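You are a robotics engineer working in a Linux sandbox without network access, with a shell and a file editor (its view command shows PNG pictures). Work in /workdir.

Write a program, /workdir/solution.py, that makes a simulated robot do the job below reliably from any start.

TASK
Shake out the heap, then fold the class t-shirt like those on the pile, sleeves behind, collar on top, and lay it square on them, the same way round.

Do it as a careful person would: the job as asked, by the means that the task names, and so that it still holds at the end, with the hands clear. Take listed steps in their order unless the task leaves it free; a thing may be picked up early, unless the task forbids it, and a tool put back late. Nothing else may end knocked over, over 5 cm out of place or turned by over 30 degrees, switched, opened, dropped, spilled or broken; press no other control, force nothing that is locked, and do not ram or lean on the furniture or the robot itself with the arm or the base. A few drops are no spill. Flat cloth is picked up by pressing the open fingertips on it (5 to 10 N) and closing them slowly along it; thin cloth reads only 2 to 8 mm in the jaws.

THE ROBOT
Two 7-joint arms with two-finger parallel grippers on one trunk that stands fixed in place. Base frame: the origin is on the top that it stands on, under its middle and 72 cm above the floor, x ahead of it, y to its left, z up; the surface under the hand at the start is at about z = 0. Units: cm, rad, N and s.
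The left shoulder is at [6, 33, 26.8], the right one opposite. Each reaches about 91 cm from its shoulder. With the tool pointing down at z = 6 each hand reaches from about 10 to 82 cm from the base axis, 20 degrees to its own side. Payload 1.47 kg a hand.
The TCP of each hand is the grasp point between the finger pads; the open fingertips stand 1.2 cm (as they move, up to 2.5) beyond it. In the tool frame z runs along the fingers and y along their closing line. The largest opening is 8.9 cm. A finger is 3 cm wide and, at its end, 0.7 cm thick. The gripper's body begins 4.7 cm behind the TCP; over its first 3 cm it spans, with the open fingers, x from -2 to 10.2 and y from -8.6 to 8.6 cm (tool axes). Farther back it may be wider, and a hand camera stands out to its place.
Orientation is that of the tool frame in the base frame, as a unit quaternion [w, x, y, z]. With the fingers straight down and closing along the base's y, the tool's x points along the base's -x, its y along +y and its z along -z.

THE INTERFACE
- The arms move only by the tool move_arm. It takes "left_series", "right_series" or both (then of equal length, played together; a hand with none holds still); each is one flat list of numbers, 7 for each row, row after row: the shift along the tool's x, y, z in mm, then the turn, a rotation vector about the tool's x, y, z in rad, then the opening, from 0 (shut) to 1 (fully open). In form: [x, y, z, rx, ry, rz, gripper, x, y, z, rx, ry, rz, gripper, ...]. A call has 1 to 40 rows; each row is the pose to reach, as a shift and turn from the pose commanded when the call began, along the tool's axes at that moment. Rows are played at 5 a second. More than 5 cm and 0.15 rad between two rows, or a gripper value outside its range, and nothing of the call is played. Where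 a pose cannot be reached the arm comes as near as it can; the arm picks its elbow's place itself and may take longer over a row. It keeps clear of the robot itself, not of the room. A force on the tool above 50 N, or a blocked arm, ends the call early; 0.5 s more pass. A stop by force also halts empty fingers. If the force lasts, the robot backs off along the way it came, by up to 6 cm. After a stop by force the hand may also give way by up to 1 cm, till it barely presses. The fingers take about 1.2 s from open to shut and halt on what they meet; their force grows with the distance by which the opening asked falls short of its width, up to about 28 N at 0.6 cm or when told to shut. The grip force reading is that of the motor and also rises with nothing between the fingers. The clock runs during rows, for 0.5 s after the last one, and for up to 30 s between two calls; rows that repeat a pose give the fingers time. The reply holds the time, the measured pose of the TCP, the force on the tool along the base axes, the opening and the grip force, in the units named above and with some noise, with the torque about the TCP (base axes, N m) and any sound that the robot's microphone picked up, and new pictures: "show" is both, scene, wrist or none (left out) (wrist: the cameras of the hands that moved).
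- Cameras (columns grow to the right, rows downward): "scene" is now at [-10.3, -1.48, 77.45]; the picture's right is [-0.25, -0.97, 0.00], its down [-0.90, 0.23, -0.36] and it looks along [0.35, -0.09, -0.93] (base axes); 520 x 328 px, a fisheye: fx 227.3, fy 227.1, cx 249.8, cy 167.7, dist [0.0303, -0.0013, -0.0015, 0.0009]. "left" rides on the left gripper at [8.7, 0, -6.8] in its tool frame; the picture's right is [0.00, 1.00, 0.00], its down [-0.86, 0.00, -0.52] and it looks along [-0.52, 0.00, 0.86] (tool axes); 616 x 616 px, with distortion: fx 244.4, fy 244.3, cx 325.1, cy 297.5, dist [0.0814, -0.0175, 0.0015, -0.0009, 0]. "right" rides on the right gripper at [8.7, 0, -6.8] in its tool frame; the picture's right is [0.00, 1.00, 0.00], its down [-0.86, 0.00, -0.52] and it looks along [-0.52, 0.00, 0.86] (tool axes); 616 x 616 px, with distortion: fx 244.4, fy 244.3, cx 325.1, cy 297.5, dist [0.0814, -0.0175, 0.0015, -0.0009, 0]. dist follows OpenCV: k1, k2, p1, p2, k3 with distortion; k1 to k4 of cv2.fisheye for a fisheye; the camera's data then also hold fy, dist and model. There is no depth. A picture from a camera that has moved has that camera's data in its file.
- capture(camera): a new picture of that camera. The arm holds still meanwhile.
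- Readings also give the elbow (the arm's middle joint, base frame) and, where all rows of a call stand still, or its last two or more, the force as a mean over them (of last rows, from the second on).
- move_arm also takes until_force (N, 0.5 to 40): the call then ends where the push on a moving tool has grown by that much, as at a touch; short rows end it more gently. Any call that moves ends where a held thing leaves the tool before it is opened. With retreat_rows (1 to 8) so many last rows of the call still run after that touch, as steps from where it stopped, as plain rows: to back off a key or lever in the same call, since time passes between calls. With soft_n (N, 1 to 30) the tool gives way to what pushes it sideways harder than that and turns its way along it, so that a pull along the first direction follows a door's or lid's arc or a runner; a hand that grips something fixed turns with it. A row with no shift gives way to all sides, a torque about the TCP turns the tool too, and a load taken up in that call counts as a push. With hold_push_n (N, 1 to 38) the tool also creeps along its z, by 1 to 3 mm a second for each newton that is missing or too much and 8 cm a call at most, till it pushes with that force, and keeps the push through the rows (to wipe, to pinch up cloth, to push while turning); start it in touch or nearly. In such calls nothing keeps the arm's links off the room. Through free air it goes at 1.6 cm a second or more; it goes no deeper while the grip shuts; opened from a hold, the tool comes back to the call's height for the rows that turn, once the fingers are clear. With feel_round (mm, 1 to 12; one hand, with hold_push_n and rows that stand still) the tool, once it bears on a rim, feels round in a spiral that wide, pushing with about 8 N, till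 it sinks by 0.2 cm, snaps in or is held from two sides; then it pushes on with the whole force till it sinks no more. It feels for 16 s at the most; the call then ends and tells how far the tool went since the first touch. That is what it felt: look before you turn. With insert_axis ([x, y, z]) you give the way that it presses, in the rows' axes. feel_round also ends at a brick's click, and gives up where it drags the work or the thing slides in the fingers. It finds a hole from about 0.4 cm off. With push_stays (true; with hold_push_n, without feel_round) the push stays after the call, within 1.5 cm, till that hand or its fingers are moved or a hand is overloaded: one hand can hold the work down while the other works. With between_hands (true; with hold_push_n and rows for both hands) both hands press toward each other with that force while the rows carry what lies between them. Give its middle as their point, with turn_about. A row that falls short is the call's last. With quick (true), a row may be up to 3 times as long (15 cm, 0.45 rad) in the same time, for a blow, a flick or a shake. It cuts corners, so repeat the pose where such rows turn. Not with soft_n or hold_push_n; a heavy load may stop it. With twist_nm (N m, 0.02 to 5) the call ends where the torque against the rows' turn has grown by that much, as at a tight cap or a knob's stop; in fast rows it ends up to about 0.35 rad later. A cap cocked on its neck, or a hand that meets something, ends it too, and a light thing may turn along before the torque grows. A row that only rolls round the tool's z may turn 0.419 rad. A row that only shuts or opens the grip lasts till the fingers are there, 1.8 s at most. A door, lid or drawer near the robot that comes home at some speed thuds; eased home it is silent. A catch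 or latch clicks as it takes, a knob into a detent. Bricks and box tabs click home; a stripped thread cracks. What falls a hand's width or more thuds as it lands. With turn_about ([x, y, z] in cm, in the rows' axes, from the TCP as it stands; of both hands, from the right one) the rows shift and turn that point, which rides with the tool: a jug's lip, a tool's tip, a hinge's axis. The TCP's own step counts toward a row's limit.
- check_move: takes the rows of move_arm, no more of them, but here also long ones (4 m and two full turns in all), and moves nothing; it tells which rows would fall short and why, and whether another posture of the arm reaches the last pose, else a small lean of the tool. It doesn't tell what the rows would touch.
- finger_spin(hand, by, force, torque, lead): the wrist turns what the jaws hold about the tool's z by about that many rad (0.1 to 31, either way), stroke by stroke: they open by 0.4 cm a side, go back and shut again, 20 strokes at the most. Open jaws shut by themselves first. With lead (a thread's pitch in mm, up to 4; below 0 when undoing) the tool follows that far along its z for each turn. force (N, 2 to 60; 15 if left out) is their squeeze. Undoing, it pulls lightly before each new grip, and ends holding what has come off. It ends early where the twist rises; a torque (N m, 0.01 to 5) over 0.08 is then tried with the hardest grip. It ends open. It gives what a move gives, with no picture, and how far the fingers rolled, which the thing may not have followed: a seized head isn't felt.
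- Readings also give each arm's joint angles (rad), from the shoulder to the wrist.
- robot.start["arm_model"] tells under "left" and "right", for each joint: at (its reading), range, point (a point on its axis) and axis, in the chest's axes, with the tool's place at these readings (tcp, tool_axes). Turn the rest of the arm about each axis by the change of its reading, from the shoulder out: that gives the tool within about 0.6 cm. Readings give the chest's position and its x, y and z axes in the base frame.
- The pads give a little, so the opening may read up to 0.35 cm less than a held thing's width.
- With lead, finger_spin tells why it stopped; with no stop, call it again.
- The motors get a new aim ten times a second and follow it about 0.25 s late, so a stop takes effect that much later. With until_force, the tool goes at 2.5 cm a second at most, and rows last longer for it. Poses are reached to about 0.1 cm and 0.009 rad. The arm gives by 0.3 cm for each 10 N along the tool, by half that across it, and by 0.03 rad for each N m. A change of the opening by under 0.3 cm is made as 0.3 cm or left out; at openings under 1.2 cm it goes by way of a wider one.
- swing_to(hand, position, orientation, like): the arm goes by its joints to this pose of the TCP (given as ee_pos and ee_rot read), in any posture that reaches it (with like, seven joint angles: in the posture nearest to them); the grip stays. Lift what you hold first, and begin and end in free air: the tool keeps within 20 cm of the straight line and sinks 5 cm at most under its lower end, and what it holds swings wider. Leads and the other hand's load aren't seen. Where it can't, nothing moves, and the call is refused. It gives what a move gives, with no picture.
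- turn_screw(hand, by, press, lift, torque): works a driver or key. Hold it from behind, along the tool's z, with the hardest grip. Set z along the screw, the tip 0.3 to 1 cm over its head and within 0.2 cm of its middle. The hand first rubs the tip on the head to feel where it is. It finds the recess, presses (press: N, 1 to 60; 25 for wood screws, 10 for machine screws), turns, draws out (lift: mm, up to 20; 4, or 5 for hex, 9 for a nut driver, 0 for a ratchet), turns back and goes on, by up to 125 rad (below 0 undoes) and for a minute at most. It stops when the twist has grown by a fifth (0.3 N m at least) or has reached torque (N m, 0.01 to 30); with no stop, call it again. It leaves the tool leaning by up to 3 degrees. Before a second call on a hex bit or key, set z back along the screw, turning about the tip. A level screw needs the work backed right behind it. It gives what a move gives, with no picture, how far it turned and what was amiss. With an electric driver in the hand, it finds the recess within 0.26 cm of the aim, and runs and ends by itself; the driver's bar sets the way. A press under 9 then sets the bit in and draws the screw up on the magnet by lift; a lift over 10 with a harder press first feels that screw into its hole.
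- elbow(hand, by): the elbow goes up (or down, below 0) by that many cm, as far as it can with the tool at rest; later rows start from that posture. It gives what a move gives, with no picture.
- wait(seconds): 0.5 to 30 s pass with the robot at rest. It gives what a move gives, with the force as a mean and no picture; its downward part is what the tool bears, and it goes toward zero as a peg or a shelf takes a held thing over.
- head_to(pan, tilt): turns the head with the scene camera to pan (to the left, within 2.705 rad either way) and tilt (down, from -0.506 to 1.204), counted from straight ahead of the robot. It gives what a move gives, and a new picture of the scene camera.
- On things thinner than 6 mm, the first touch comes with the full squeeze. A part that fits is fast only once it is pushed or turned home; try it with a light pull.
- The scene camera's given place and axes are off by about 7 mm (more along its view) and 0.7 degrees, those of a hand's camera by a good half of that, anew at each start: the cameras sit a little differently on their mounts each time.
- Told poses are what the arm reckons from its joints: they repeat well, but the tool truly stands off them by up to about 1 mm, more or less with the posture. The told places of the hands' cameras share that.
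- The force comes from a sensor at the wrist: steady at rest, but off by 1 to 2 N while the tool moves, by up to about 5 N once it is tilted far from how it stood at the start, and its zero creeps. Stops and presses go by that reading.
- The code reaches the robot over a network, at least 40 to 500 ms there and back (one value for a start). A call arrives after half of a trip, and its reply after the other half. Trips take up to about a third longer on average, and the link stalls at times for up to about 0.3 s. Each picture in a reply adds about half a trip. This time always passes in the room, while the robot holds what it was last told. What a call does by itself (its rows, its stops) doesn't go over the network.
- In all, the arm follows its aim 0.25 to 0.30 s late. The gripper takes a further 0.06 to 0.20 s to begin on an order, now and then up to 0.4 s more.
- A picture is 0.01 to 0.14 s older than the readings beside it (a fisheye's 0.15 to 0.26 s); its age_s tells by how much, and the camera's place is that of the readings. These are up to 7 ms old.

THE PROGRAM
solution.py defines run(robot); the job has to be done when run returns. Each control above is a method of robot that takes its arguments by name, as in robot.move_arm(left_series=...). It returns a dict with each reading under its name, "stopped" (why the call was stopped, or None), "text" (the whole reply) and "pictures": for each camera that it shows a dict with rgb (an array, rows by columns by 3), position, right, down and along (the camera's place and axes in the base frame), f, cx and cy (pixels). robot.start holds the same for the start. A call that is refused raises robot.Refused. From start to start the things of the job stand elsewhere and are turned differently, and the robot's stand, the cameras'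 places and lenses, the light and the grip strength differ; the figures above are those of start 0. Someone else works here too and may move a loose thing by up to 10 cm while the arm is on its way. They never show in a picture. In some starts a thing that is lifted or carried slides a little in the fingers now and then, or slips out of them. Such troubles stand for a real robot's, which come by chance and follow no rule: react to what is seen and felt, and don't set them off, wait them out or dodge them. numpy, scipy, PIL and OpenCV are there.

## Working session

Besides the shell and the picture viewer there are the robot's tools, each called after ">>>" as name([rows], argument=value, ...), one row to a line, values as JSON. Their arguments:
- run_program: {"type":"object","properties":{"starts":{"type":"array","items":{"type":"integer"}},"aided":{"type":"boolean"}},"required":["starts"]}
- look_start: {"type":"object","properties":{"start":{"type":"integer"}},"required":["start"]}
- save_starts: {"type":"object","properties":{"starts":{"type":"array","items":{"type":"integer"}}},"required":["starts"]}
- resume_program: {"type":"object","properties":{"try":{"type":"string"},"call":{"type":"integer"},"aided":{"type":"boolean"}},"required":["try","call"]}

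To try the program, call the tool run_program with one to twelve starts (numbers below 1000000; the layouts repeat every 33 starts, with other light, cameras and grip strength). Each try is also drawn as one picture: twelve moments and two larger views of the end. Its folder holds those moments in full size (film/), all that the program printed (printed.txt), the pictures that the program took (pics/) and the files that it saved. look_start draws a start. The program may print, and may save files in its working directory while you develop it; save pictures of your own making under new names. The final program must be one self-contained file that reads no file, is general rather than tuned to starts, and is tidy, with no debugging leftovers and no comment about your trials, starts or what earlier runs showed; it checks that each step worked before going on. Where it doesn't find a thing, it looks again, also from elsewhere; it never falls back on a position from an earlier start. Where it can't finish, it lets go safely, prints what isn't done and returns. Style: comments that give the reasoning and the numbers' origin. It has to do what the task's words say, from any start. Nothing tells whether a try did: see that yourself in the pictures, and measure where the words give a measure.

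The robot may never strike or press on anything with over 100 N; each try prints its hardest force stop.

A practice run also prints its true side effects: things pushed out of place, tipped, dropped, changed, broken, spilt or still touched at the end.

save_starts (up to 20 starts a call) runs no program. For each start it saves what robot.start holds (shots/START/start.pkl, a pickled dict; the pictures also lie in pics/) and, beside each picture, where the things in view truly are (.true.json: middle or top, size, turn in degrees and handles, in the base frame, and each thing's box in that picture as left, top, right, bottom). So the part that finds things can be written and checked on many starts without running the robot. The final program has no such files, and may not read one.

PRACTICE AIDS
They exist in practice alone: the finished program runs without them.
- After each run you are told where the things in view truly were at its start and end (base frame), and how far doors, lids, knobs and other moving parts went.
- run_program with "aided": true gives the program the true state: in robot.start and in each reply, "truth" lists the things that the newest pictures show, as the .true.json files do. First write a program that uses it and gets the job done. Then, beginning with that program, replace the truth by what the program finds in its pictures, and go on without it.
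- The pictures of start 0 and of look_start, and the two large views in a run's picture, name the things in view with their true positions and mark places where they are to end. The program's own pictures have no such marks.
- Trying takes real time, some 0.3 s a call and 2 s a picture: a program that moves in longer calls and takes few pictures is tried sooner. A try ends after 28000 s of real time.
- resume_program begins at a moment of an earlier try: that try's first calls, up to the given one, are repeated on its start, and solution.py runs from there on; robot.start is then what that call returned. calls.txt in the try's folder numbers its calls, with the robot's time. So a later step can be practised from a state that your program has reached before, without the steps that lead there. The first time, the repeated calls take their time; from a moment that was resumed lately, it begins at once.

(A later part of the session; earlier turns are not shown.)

```bash
cd /workdir; grep '^final' runs/022*/log.txt | sed 's/runs.022_start//; s/.log.txt//'; cat > dev/cl.sh <<'E'
# cl.sh run start from to [pattern]: calls in short
awk -v a=$3 -v b=$4 '/^[0-9]+ \[/{n=$1} n>=a && n<=b' runs/$1_start$2/log.txt | grep -v 'straighten\|^final' | grep "${5:-.}" | sed -e 's/ q[-0-9.,]*//g; s/ \[[0-9]* t=[0-9.]* c=[0-9]*\]//; s/,-*0\.0,-*0\.0 / /g; s/follow<travel/tr/; s/ F-*[01] / /g; s/ F-*[01]$//; s/ corners .*//' -e 's/L -16.[0-9],2[45].[0-9],4[23].[0-9],-2.8 w[0-9.]*/Lp/; s/L 29.[456],37.[0-9],4[23].[0-9],0.2 w[0-9.]*/Lp/; s/R 29.[456],-37.[0-9],4[23].[0-9],-0.2 w[0-9.]*/Rp/; s/R -16.[0-9],-2[45].[0-9],4[23].[0-9],2.8 w[0-9.]*/Rp/' | cut -c1-${W:-170}
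E
bash dev/cl.sh 022 4 69 83; bash dev/cl.sh 022 21 97 117 'pinch\|lay_by\|truth'; bash dev/cl.sh 022 3 71 105 'pinch\|lay_by\|truth\|stretch'
```

```text
0:final 1: -50.1,11.3 -9 -1.9 -1: -30.9,27.9 -87 0.8
1:final 1: 16.2,-23.0 45 -0.8 -1: 42.7,10.7 -117 -2.6
10:final 1: 16.3,-16.5 48 -1.4 -1: 46.7,13.3 -153 -2.3
13:final 1: 19.7,-22.4 51 -0.2 -1: 55.6,4.8 -150 -2.6
14:final 1: -51.8,10.4 -3 -1.3 -1: -33.2,26.4 -84 1.1
15:final 1: 18.1,-22.5 54 -0.4 -1: 53.5,4.7 -153 -2.5
2:final 1: -50.1,12.7 -9 -2.2 -1: -30.9,27.9 -87 0.8
21:final 1: 17.7,-23.7 48 -0.5 -1: 46.7,11.3 -153 -3.1
22:final 1: 17.5,-22.5 54 -0.5 -1: 46.1,13.9 -153 -2.8
3:final 1: 18.3,-23.7 48 -0.2 -1: 46.1,13.9 -153 -2.5
4:final 1: 19.5,-21.1 54 -0.5 -1: 54.2,6.8 -150 -2.5
5:final 1: 19.5,-21.1 54 -0.4 -1: 55.6,5.6 -150 -2.4
70 tr L 24.3,9.7,16.1,-1.8 w2.95 R 26.2,-18.4,19.1,1.0 w3.0  
71 tr L 21.0,15.8,0.5,-1.6 w2.95 R 20.2,-11.7,0.4,1.5 w3.0  
72 pinch<lay_by_hem L 21.2,15.7,0.1,-1.6 w0.28 F7 R 20.4,-11.6,-0.0,1.5 w0.68 F5  
73 lay_by_hem<lay_flat L 32.3,8.8,43.9,-1.1 w0.25 R 45.4,-13.3,43.8,2.1 w0.35  
74 stretch<lay_by_hem L 31.9,9.5,44.3,-1.0 w0.25 R 45.4,-13.9,44.3,2.1 w0.35  
75 shake<lay_by_hem L 31.9,9.5,44.3,-1.0 w0.25 R 45.4,-13.9,44.3,2.1 w0.4  
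76 lay_by_hem<lay_flat L 13.6,-1.1,0.6,-1.0,-0.2,0.1 w0.25 R 27.1,-24.4,0.6,2.1 w0.4  
77 let_go<lay_by_hem L 13.6,-1.2,8.6,-1.0,-0.2,0.1 w2.95 R 27.1,-24.5,8.5,2.1 w3.0  
79 tr L 31.7,21.8,28.4,-0.3,-0.1,0.0 w2.95 R 32.8,-14.7,22.7,1.3 w3.0  
80 tr Lp R 34.5,-5.6,33.0,0.8 w3.0  
82 tr Lp R 44.7,6.7,23.0,0.8 w3.0  
   truth look own [[26.1, 19.2, 0.2], [15.0, -3.2, 0.7], [27.6, -26.5, 0.8], [53.7, 8.2, -6.5]] neck [49.9, -13.4, 0.2] open 0.86 top 2.6
   flat 41.1,30.5 print 15 -12.8,0.1 15,15,15,15,15,20,20,20,17 14,16,15,15,15,21,24,23,17
FLAT
103 pinch<lay_by_hem L 29.4,-24.8,0.0,-3.8 w0.8 F8 R 8.7,-8.9,0.0,-0.6 w0.35 F8  
104 lay_by_hem<lay_flat L 29.3,-24.5,11.5,-3.8 w0.0 R 8.7,-9.2,11.8,-0.6 w0.35 stopped in row 4 (left hand): the held thing left the tool; the commanded pose is now the m
   truth look own [[2.5, -10.9, 0.3], [24.4, -25.6, 0.5], [47.8, -3.3, 1.7], [11.9, 12.4, 0.3]] neck [29.7, -5.8, 0.6] open 0.62 top 4.5
116 pinch<lay_by_hem L 46.9,-5.6,0.6,0.7 w0.9 F7 R 25.4,-21.9,0.0,0.7 w0.29 F11  
117 lay_by_hem<lay_flat L 46.6,-5.2,13.1,0.7 w0.0 R 25.2,-21.9,13.0,0.7 w0.29 stopped in row 4 (left hand): the held thing left the tool; the commanded pose is now the me
75 pinch<lay_by_hem L 57.2,-3.3,0.2,-2.7 w0.83 F6 R 35.1,-13.0,-0.0,0.4,0.1,0.0 w0.24 F8  
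76 lay_by_hem<lay_flat L 13.6,-11.3,44.0,-0.7,0.1,-0.1 w0.77 R 30.9,-27.2,44.0,2.4,-0.1,0.1 w0.24  
78 stretch<lay_by_hem L 12.4,-10.2,44.3,-0.7,0.1,-0.1 w0.77 R 32.4,-28.3,44.3,2.4,-0.1,0.1 w0.24  
79 shake<lay_by_hem L 12.4,-10.1,44.3,-0.7,0.1,-0.1 w0.77 R 32.4,-28.2,44.2,2.4,-0.1,0.1 w0.24  
82 lay_by_hem<lay_flat L 34.5,14.2,0.6,-0.7 w0.8 F3 R 54.5,-3.8,0.6,2.4 w0.24  
83 let_go<lay_by_hem L 34.5,14.2,8.5,-0.7 w2.99 R 54.6,-3.8,8.7,2.4 w2.96  
   truth look own [[55.5, -3.9, 0.2], [35.3, 8.6, 0.3], [19.3, -1.3, 3.4], [33.4, -26.1, 0.1]] neck [16.0, -11.7, 0.8] open 0.73 top 4.3
88 pinch<lay_by_hem L 32.9,13.8,0.1,-0.8 w0.24 F7 R 52.7,-4.4,0.2,2.4 w0.88 F7  
89 lay_by_hem<lay_flat L 12.9,-10.8,43.9,-0.7 w0.24 R 32.1,-27.8,44.2,2.4 w0.24  
90 stretch<lay_by_hem L 12.3,-10.2,44.4,-0.7 w0.24 R 32.3,-28.4,44.3,2.4 w0.24  
91 shake<lay_by_hem L 12.4,-10.2,44.3,-0.7 w0.2 R 32.3,-28.3,44.3,2.4 w0.24  
92 lay_by_hem<lay_flat L 34.4,14.3,0.5,-0.7 w0.2 R 54.5,-3.9,0.4,2.4 w0.24  
93 let_go<lay_by_hem L 34.3,14.3,8.5,-0.7 w2.99 R 54.5,-4.0,8.4,2.4 w2.96  
   truth look own [[53.8, -7.8, 0.9], [30.4, 6.0, 0.2], [18.4, -2.4, 3.5], [37.5, -23.9, 0.1]] neck [17.6, -13.5, 0.2] open 0.68 top 4.0
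98 pinch<lay_by_hem L 33.7,11.9,0.2,-0.7 w0.36 F7 R 52.7,-5.3,0.2,2.4 w0.83 F7  
99 lay_by_hem<lay_flat L 13.2,-11.1,43.8,-0.7 w0.36 R 31.5,-27.4,44.0,2.4 w0.48  
100 stretch<lay_by_hem L 12.4,-10.2,44.3,-0.7 w0.36 R 32.3,-28.4,44.4,2.4 w0.48  
101 shake<lay_by_hem L 12.3,-10.3,44.4,-0.7 w0.36 R 32.3,-28.4,44.4,2.4 w0.48  
102 lay_by_hem<lay_flat L 34.5,14.3,0.6,-0.7 w0.36 F2 R 54.6,-3.9,0.5,2.4 w0.48 F3  
103 let_go<lay_by_hem L 34.5,14.3,8.5,-0.7 w2.96 R 54.5,-3.9,8.4,2.4 w2.96  
   truth look own [[55.1, -9.2, 1.2], [31.4, 2.7, 0.1], [20.2, 0.1, 1.9], [39.1, -23.4, 0.4]] neck [20.8, -9.9, 0.2] open 0.66 top 3.2
```

```bash
cd /workdir; q(){ awk -v a=$2 -v b=$3 '/^[0-9]+ \[/{n=$1} n>=a && n<=b && /^[0-9]+ \[/' runs/022_start$1/log.txt | sed 's/ \[[^]]*\]//; s/ R .*//' | cut -c1-130; }; q 2 72 75; q 2 86 90; q 22 171 173; q 22 188 196; q 0 78 78; q 4 153 154; q 4 173 178; grep -h "meet the robot's body" runs/01[1-7]*/log.txt | grep -v 'row 1 ' | sed 's/ \[[^]]*\]//; s/ w[0-9.]* F-*[0-9]*//g; s/hand out of reach.*(row//; s/the arm would meet the robot.s body//' | cut -c1-230 | head -12
```

```text
72 straighten<follow L -16.7,25.0,43.0,-2.8,-0.0,0.0 w3.04 F0 q2.5,-0.7,0.2,1.9,0.1,1.9,-0.2
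73 follow<travel L -10.0,28.0,4.5,-3.6,0.1,-0.0 w3.04 F0 q2.6,-0.9,0.4,3.2,0.4,1.0,-1.0
74 straighten<follow L -10.0,28.0,4.5,-3.6,0.1,-0.0 w3.04 F0 q2.6,-0.9,0.4,3.2,0.4,1.0,-0.9
75 follow<travel L -10.0,28.0,4.5,-3.6,0.1,-0.0 w3.04 F0 q2.6,-0.9,0.4,3.2,0.4,1.0,-0.9
86 follow<travel L -11.2,27.6,8.9,-3.0,0.1,0.0 w4.03 F-0 q2.6,-1.0,0.3,3.1,0.3,1.1,-0.4
87 straighten<follow L -11.2,27.6,9.0,-3.0,0.1,0.0 w4.03 F0 q2.7,-1.0,0.2,3.1,0.2,1.1,-0.3
88 follow<travel L -11.1,27.6,3.1,-3.0,0.1,0.0 w4.03 F0 q2.6,-0.8,0.4,3.2,0.4,0.8,-0.3
89 straighten<follow L -11.2,27.6,3.1,-3.0,0.1,0.0 w4.03 F0 q2.6,-0.8,0.4,3.2,0.4,0.8,-0.4
90 follow<travel L -11.2,27.6,3.0,-3.0,0.1,0.0 w4.03 F0 q2.6,-0.8,0.4,3.2,0.4,0.8,-0.4
171 follow<travel L 17.9,11.9,0.9,-0.1,-0.0,-0.0 w7.0 F-0 q0.8,-0.3,0.4,3.0,0.3,0.4,0.7
172 slide<push L 17.9,11.9,0.2,-0.1,-0.0,-0.0 w7.0 F1 q0.8,-0.3,0.4,3.0,0.3,0.4,0.7
173 slide<push L 12.1,13.8,-0.0,-0.2,-0.0,0.0 w7.0 F3 q1.0,-0.5,0.5,3.2,0.5,0.5,0.8
188 follow<travel L 11.7,14.5,0.9,-0.3,-0.0,0.0 w7.0 F0 q1.7,-0.7,-0.8,3.2,-0.8,0.7,1.5
189 straighten<touch_down L 11.7,14.5,0.9,-0.3,-0.0,0.0 w7.0 F-0 q1.7,-0.7,-0.8,3.2,-0.8,0.7,1.5
190 slide<push L 11.8,14.5,0.2,-0.3,-0.0,0.0 w7.0 F1 q1.7,-0.6,-0.8,3.2,-0.8,0.6,1.5
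191 straighten<slide L 11.8,14.5,0.2,-0.3,-0.0,0.0 w7.0 F1 q1.7,-0.6,-0.8,3.2,-0.8,0.6,1.5
192 slide<push L 7.8,14.2,-0.0,-0.2,-0.0,0.0 w7.0 F1 q2.0,-0.7,-1.0,3.1,-0.9,0.7,1.7
193 straighten<slide L 7.8,14.3,-0.0,-0.2,-0.0,0.0 w7.0 F1 q2.0,-0.7,-1.0,3.1,-0.9,0.7,1.7
194 slide<push L -0.9,15.7,-0.1,-0.2,0.0,0.0 w7.04 F3 q2.6,-0.8,-1.1,3.1,-1.1,0.8,2.4
195 straighten<slide L -0.9,15.7,-0.1,-0.2,0.0,0.0 w7.04 F3 q2.6,-0.8,-1.1,3.1,-1.1,0.8,2.4
196 slide<push L -11.8,16.3,-0.2,-0.4,0.0,0.0 w7.07 F5 q3.1,-0.4,-0.9,3.0,-0.7,0.5,2.4
78 spread<open_out L -12.3,24.5,2.4,-1.6,0.0,-0.0 w0.28 F0 q2.5,-0.7,0.4,3.2,0.4,0.6,0.9
153 slide<push L 17.0,12.5,0.1,-0.2,0.0,0.0 w7.08 F2 q0.8,-0.3,0.5,3.1,0.4,0.4,0.7
154 slide<push L 11.8,13.4,0.1,-0.2,-0.0,-0.0 w7.08 F2 q1.0,-0.5,0.4,3.2,0.5,0.5,0.8
173 straighten<slide L 11.9,13.5,0.2,-0.2,0.0,-0.0 w7.0 F2 q1.6,-0.5,-0.5,3.2,-0.6,0.5,1.4
174 slide<push L 7.8,13.8,0.0,-0.2,-0.0,0.0 w7.05 F2 q2.0,-0.7,-1.0,3.1,-0.9,0.7,1.8
175 straighten<slide L 7.7,13.8,0.0,-0.2,-0.0,0.0 w7.05 F3 q2.0,-0.7,-1.0,3.2,-0.9,0.7,1.8
176 slide<push L 1.1,14.7,-0.0,-0.1,0.0,0.0 w7.05 F4 q2.4,-0.7,-1.0,3.1,-1.0,0.7,2.3
177 straighten<slide L 1.1,14.7,-0.0,-0.1,0.0,0.0 w7.05 F4 q2.4,-0.7,-1.0,3.1,-1.0,0.7,2.3
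178 slide<push L -7.7,10.9,-0.1,-0.4,0.1,-0.0 w7.0 F5 q3.0,-0.3,-1.0,2.9,-0.8,0.5,2.3
KEYS "right hand would fall short: row 28, 29, 30, 31, 32, 33 (row 28: ; short by 0.5 cm and 0.0 rad; no clear posture reaches the last pose from here)"
29 follow<travel L -14.2,11.0,31.1 q1.5,-0.8,0.6,2.3,0.4,1.5,1.1 R -22.2,-21.9,31.1 q2.1,-0.7,0.5,2.3,0.3,1.5,-1.4  left  6: ; short by 1.1 cm and 0.0 rad)
KEYS "left hand would fall short: row 32, 33 (row 32: ; short by 0.9 cm and 0.0 rad; another posture of the arm reaches the last pose)"
KEYS "right hand would fall short: row 28, 29, 30, 31, 32, 33 (row 28: ; short by 0.7 cm and 0.0 rad; no clear posture reaches the last pose from here)"
33 follow<travel L -16.3,7.8,30.4 q1.4,-0.6,0.6,2.3,0.4,1.4,1.5 R -25.3,-18.6,30.1 q2.2,-0.5,0.4,2.3,0.2,1.4,-1.8  left  8: ; short by 4.3 cm and 0.0 rad)
KEYS "right hand would fall short: row 24, 25, 26, 27, 28, 29, 30, 31, 32, 33 (row 24: ; short by 0.7 cm and 0.0 rad; no clear posture reaches the last pose from here)"
KEYS "right hand would fall short: row 24, 25, 26, 27, 28, 29, 30, 31, 32, 33 (row 24: ; short by 0.7 cm and 0.0 rad; no clear posture reaches the last pose from here)"
91 follow<travel L -12.1,-1.2,12.5,-3.2,0.3,-0.2 q2.2,-0.1,0.1,2.4,-0.4,1.0,-0.6 R -39.5,-6.3,9.2,0.1,-0.0,-0.0 q2.2,0.3,0.4,2.0,-0.2,0.9,2.6  left  35: ; short by 1.1 cm and 0.017 rad)
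104 lay_by_hem<lay_flat L -11.9,20.7,2.1,-1.7,0.0,0.0 q-0.2,0.6,2.6,3.1,-0.5,0.6,1.2 R -12.9,-5.4,0.6,1.6,0.3,0.3 q2.3,0.0,0.1,2.7,-0.8,0.6,1.5  left  18: ; short by 2.4 cm and 0.0 rad)
114 lay_by_hem<lay_flat L -11.8,20.5,2.1,-1.7,0.0,0.0 q-0.2,0.6,2.6,3.1,-0.5,0.6,1.2 R -12.7,-5.3,0.5,4.5,0.0,0.2 q2.1,-0.1,0.1,2.9,-0.7,0.2,-1.7  left  19: ; short by 2.3 cm and 0.0 rad)
119 fold_over<fold_in_half L 19.9,-9.7,4.7,-0.8,0.6,0.2 q0.7,0.5,0.9,2.1,-1.0,1.3,1.4 R 26.5,-14.8,7.4,-0.7,0.0,0.7 q1.0,-1.2,-1.5,3.2,-0.8,0.6,1.3  right  23: ; short by 2.9 cm and 0.07 rad)
124 push<tow L 11.9,13.4,0.2,-0.2,-0.0,0.0 q1.0,-0.5,0.4,3.2,0.5,0.5,0.8 R 29.5,-37.8,43.0,-0.2,-0.0,0.0 q0.3,-0.7,-0.2,1.9,-0.2,1.9,0.3  left  5: ; short by 1.4 cm and 0.0 rad)
```

```bash
cd /workdir; ls; wc -c src/*.py dev/*; cat src/a_base.py src/b_sight.py
```

```text
dev
old
pics
runs
shots
sim
solution.py
src
start0
state
v
  7889 src/a_base.py
  4963 src/b_sight.py
 17293 src/c_room.py
 14700 src/d_hands.py
  7719 src/e_eyes.py
 11413 src/f_open.py
  9265 src/g_lay.py
  4128 src/h_fold.py
  9729 src/i_pile.py
  3678 dev/base0.py
  1091 dev/cam.py
   549 dev/cat.py
   579 dev/cl.sh
  6034 dev/dbg.py
  7878 dev/e10.py
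  6118 dev/e11.py
  1334 dev/e12.py
   208 dev/e13.py
  5111 dev/e7.py
  3024 dev/e8.py
  5195 dev/e9.py
  1616 dev/kin.py
  1570 dev/lay.py
   442 dev/lg.sh
  7495 dev/mock.py
   798 dev/mocks.sh
   592 dev/mont.py
  1960 dev/pl.py
  1598 dev/pl2.py
  1091 dev/raw.py
   852 dev/sheet.py
  1655 dev/sw.py
   680 dev/t1.py
  1159 dev/t2.py
  1448 dev/t3.py
   658 dev/t4.py
   561 dev/t5.py
  2243 dev/tabs.pkl
  1178 dev/top.py
   584 dev/tops.py
   663 dev/vs.py
   604 dev/x0.py
  3969 dev/x1.py
  3898 dev/x1_flap.py
   349 dev/xl.sh
165561 total
import numpy as np
import cv2
from scipy import ndimage, optimize
from scipy.spatial.transform import Rotation

UP = np.array([0.0, 0.0, 1.0])
HANDS = ("left", "right")
OTHER = {"left": "right", "right": "left"}
SIDES = {"left": 1, "right": -1}
SHOULDER = {"left": np.array([6.0, 33.0, 26.8]), "right": np.array([6.0, -33.0, 26.8])}
MAX_OPENING = 8.9
QUARTERS = np.arange(4) * np.pi / 2


def unit(v):
    v = np.asarray(v, float)
    return v / (np.linalg.norm(v, axis=-1, keepdims=True) + 1e-12)


def wrap(angle):
    return (angle + np.pi) % (2 * np.pi) - np.pi


def heading(v):
    v = np.asarray(v, float)
    return np.arctan2(v[..., 1], v[..., 0])


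def along(angle):
    return np.stack([np.cos(angle), np.sin(angle)], -1)


def left_of(v):
    v = np.asarray(v, float)
    return np.stack([-v[..., 1], v[..., 0]], -1)


def at_height(xy, z):
    xy = np.asarray(xy, float)[..., :2]
    return np.concatenate([xy, np.broadcast_to(np.asarray(z, float)[..., None], xy.shape[:-1] + (1,))], -1)


# ---------------------------------------------------------------- cameras

def project(pic, points):
    """Pixels of base-frame points, and whether the picture shows them."""
    d = np.asarray(points, float) - pic["position"]
    x, y, z = d @ pic["right"], d @ pic["down"], d @ pic["along"]
    k = pic["dist"]
    if pic["model"] == "fisheye":
        r = np.hypot(x, y) + 1e-9
        angle = np.arctan2(r, z)
        bent = angle * np.polyval([k[3], k[2], k[1], k[0], 1.0], angle ** 2)
        u, v = x / r * bent, y / r * bent
        seen = angle < 1.05  # the lens goes black a little beyond this
    else:
        a, b = x / np.maximum(z, 1e-3), y / np.maximum(z, 1e-3)
        r2 = a * a + b * b
        gain = np.polyval([k[4], k[1], k[0], 1.0], r2)
        u = a * gain + 2 * k[2] * a * b + k[3] * (r2 + 2 * a * a)
        v = b * gain + k[2] * (r2 + 2 * b * b) + 2 * k[3] * a * b
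        seen = (z > 0.1) & (r2 < 3.2)  # the picture's corners; beyond, the polynomial turns back
    px = np.stack([pic["f"] * u + pic["cx"], pic["fy"] * v + pic["cy"]], -1)
    rows, cols = pic["rgb"].shape[:2]
    seen &= (px[..., 0] > 1) & (px[..., 0] < cols - 2) & (px[..., 1] > 1) & (px[..., 1] < rows - 2)
    return px, seen


# ---------------------------------------------------------------- poses

# A pose is seven numbers: the fingertips' place (z is that of their lowest edge), the heading of the
# hand's camera side, the lean (the way the fingertips are swung out, in rad) and the opening in cm.
# A way is an array of poses.
TIP, Z, TURN, LEAN, OPENING = slice(0, 3), 2, 3, slice(4, 6), 6
FINGER = 2.7  # from the TCP to the ends of the nearly shut fingers


def pose(tip=(0.0, 0.0, 0.0), turn=0.0, lean=(0.0, 0.0), opening=0.0):
    parts = [np.asarray(tip, float), np.asarray(turn, float)[..., None],
             np.asarray(lean, float), np.asarray(opening, float)[..., None]]
    shape = np.broadcast_shapes(*(part.shape[:-1] for part in parts))
    return np.concatenate([np.broadcast_to(part, shape + part.shape[-1:]) for part in parts], -1)


def changed(q, **parts):
    return pose(**{"tip": q[..., TIP], "turn": q[..., TURN], "lean": q[..., LEAN], "opening": q[..., OPENING], **parts})


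def resampled(way, times):
    """The way's poses at fractional row numbers."""
    return np.stack([np.interp(times, np.arange(len(way)), column) for column in np.transpose(way)], -1)


def finer(way, parts):
    return resampled(way, np.arange((len(way) - 1) * parts + 1) / parts)


def fingers(q):
    """The way the fingers point."""
    tilt = np.linalg.norm(q[..., LEAN], axis=-1)
    return at_height(unit(q[..., LEAN]) * np.sin(tilt)[..., None], -np.cos(tilt))


def tool_frame(q):
    """The TCP and the tool's axes; a leaning finger, 3 by 0.7 cm at its end, stands on an edge."""
    x = at_height(along(q[..., TURN]), 0)
    upright = np.stack([x, np.cross(x, UP), np.broadcast_to(-UP, x.shape)], -1)
    tilt = Rotation.from_rotvec(at_height(-left_of(q[..., LEAN]), 0).reshape(-1, 3)).as_matrix()
    axes = tilt.reshape(upright.shape) @ upright
    edge = np.abs(axes[..., 2, :2]) @ [[1.5], [0.7]]
    return q[..., TIP] - FINGER * axes[..., 2] + UP * edge, axes


def flange(q):
    """Where the hand's axis meets the arm, 24.7 cm behind the TCP in the arm model."""
    return q[..., TIP] - (FINGER + 24.7) * fingers(q)


def bearing(hand, p):
    return heading(np.asarray(p, float)[..., :2] - SHOULDER[hand][:2])


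def roll(hand, q):
    """The last joint's angle: it reads zero with the camera facing away from the shoulder."""
    return q[..., TURN] - bearing(hand, flange(q))


def facing(hand, way):
    """The way with whole turns added to its headings, so that the last joint stays in mid-range."""
    rolls = roll(hand, way)
    middle = (rolls.max(-1, keepdims=True) + rolls.min(-1, keepdims=True)) / 2
    return changed(way, turn=way[..., TURN] + wrap(middle) - middle)


class Arms:
    """Moves the hands through poses given in the base frame."""

    def __init__(self, robot):
        self.robot, self.now = robot, robot.start
        self.asked = {h: self.now[h + "_grip_width"] for h in HANDS}

    def call(self, name, **arguments):
        self.now = getattr(self.robot, name)(**arguments)
        return self.now

    def width(self, hand):
        return self.now[hand + "_grip_width"]

    def measured(self, hand):
        w, x, y, z = self.now[hand + "_ee_rot"]
        return np.array(self.now[hand + "_ee_pos"], float), Rotation.from_quat([x, y, z, w]).as_matrix()

    def where(self, hand):
        p, axes = self.measured(hand)
        lean = unit(axes[:2, 2]) * np.arccos(np.clip(-axes[2, 2], -1, 1))
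        upright = Rotation.from_rotvec(at_height(left_of(lean), 0)).as_matrix() @ axes
        q = pose(p, heading(upright[:, 0]), lean, self.asked[hand])
        q[TIP] += p - tool_frame(q)[0]
        # The last joint tells which of the headings a full turn apart the wrist is really at.
        q[TURN] += 2 * np.pi * np.round((self.now[hand + "_joint angles"][6] * SIDES[hand] - roll(hand, q)) / (2 * np.pi))
        return q

    def series(self, rows):
        """Rows of poses as move_arm takes them."""
        series = {}
        for hand, way in rows.items():
            (p, axes), (places, turned) = self.measured(hand), tool_frame(way)
            numbers = np.c_[10 * (places - p) @ axes, Rotation.from_matrix(axes.T @ turned).as_rotvec(),
                            np.clip(way[:, OPENING] / MAX_OPENING, 0, 1)]
            series[hand + "_series"] = numbers.round(4).ravel().tolist()
        return series

    def play(self, rows, **options):
        """Sends rows as they are; False where the robot stopped."""
        rows = {h: np.array(way) for h, way in rows.items()}
        for first in range(0, max(map(len, rows.values())), 40):
            part = {h: way[first:first + 40] for h, way in rows.items()}
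            self.asked.update({h: way[-1, OPENING] for h, way in part.items()})
            if self.call("move_arm", **self.series(part), **options)["stopped"]:
                return False
        return True

    def go(self, ways, step=4.3, **options):
        """Plays the hands' ways together, at most step cm a row and within move_arm's limits."""
        ways = {h: np.vstack([self.where(h), way]) for h, way in ways.items()}
        legs = np.diff(list(ways.values()), axis=1)
        turns = np.linalg.norm(legs[..., TURN:OPENING], axis=-1) / (0.4 if options.get("quick") else 0.135)
        counts = np.ceil(np.maximum(np.linalg.norm(legs[..., TIP], axis=-1) / step, turns).max(0) + 1e-6)
        times = np.concatenate([leg + np.arange(1, count + 1) / count for leg, count in enumerate(counts)])
        return self.play({h: resampled(way, times) for h, way in ways.items()}, **options)

    def picture(self, camera):
        return self.robot.capture(camera=camera)["pictures"][camera]


# ---------------------------------------------------------------- seeing from above

class Grid:
    """Square cells on the table's plane; arrays over it are indexed [x, y]."""

    def __init__(self, middle, half, cell):
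        self.cell, self.corner = cell, np.asarray(middle, float)[:2] - half
        steps = np.arange(0, 2 * half, cell)
        self.xy = self.corner + np.stack(np.meshgrid(steps, steps, indexing="ij"), -1)

    def read(self, array, xy, outside=0.0):
        """The array's values at places, interpolated."""
        index = np.moveaxis((np.asarray(xy, float)[..., :2] - self.corner) / self.cell, -1, 0)
        flat = ndimage.map_coordinates(array.astype(np.float32), index.reshape(2, -1), order=1, cval=outside)
        return flat.reshape(index.shape[1:])


def log_colours(pic, points):
    """log(R/G), log(B/G) and log(G) where the points show; the ratios hardly change with the light."""
    px, seen = project(pic, points)
    px = np.where(seen[..., None], px, 0).astype(np.float32)
    smooth = cv2.GaussianBlur(pic["rgb"].astype(np.float32), (0, 0), 0.7)
    r, g, b = np.moveaxis(np.log(cv2.remap(smooth, px[..., 0], px[..., 1], cv2.INTER_LINEAR) + 3), -1, 0)
    return np.stack([r - g, b - g, g], -1), seen


def behind(eye, points, balls):
    """Which points the balls (x, y, z, radius) hide from the eye."""
    rays = unit(points - eye).astype(np.float32)
    hidden = np.zeros(rays.shape[:-1], bool)
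    for ball in balls:
        distance = np.linalg.norm(ball[:3] - eye)
        if distance > ball[3]:
            hidden |= rays @ ((ball[:3] - eye) / distance) > np.sqrt(1 - (ball[3] / distance) ** 2)
    return hidden


class View:
    """The cloth around a place as seen from above, put together from pictures."""

    def __init__(self, sights, middle, height=0.5, half=34.0, cell=0.25, pile=None):
        """sights: (picture, balls that stand in its way), the best first."""
        self.grid = Grid(middle, half, cell)
        points = at_height(self.grid.xy, height)
        self.colours, self.seen = np.zeros(points.shape, np.float32), np.zeros(points.shape[:2], bool)
        for pic, balls in sights:
            colours, seen = log_colours(pic, points)
            seen &= ~behind(pic["position"], points, balls) & ~self.seen
            if pile:
                seen &= ~pile.hides(pic["position"], points)
            if pic["model"] != "fisheye":
                # The fingertips reach up to 25 rows below the middle of a hand camera's picture.
                seen &= project(pic, points)[0][..., 1] < pic["cy"] + 20
            self.colours[seen] = colours[seen]
            self.seen |= seen
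        self.teal = self.seen & is_cloth(self.colours)

    def pieces(self, allowed=True):
        """The pieces of cloth larger than a palm, their prints included."""
        labels, _ = ndimage.label(ndimage.binary_opening(self.teal & allowed))
        large = [k for k, cells in enumerate(np.bincount(labels.ravel())) if k and cells * self.grid.cell ** 2 > 60]
        return [ndimage.binary_fill_holes((labels == k) | (self.orange() & hull(labels == k))) for k in large]

    def orange(self):
        """The print is redder and much less blue than the table's wood."""
        wood = np.median(self.colours[self.seen & ~self.teal & ndimage.binary_dilation(self.teal, iterations=24)], 0)
        off = self.colours - wood
        return ndimage.binary_opening(self.seen & (off[..., 0] > 0.1) & (off[..., 1] < -0.2) & (off[..., 2] > -0.65))

    def shows_print(self):
        return len(self.picture) * self.grid.cell ** 2 > 8

    def area(self, mask):
        return np.count_nonzero(mask) * self.grid.cell ** 2


def hull(mask):
    filled = np.zeros(mask.shape, np.uint8)
    if mask.any():
        cv2.fillConvexPoly(filled, cv2.convexHull(cv2.findNonZero(mask.astype(np.uint8))), 1)
    return filled > 0


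def corner(points, outward):
    """The cloth's last point in a direction, and the way out through it."""
    depth = points @ unit(outward)
    ends = points[depth > depth.max() - 0.4]
    tip = ends[np.linalg.norm(ends - points[np.argmax(depth)], axis=1) < 4].mean(0)
    return tip, unit(tip - points[np.linalg.norm(points - tip, axis=1) < 4].mean(0))


def farthest(points, place):
    return corner(points, points[np.argmax(np.linalg.norm(points - place[:2], axis=1))] - place[:2])


def box(points):
    """Middle, heading of the long side, length and width of the least rectangle round points."""
    middle, sides, degrees = cv2.minAreaRect(points.astype(np.float32))
    return np.array(middle), np.radians(degrees + 90 * (sides[1] > sides[0])), max(sides), min(sides)


def edges(points, stations):
    """The least and the greatest second coordinate of points at these first coordinates."""
    rows = [points[np.abs(points[:, 0] - station) < 0.6, 1] for station in stations]
    return np.transpose([(row.min(), row.max()) if len(row) else (np.nan, np.nan) for row in rows])
```

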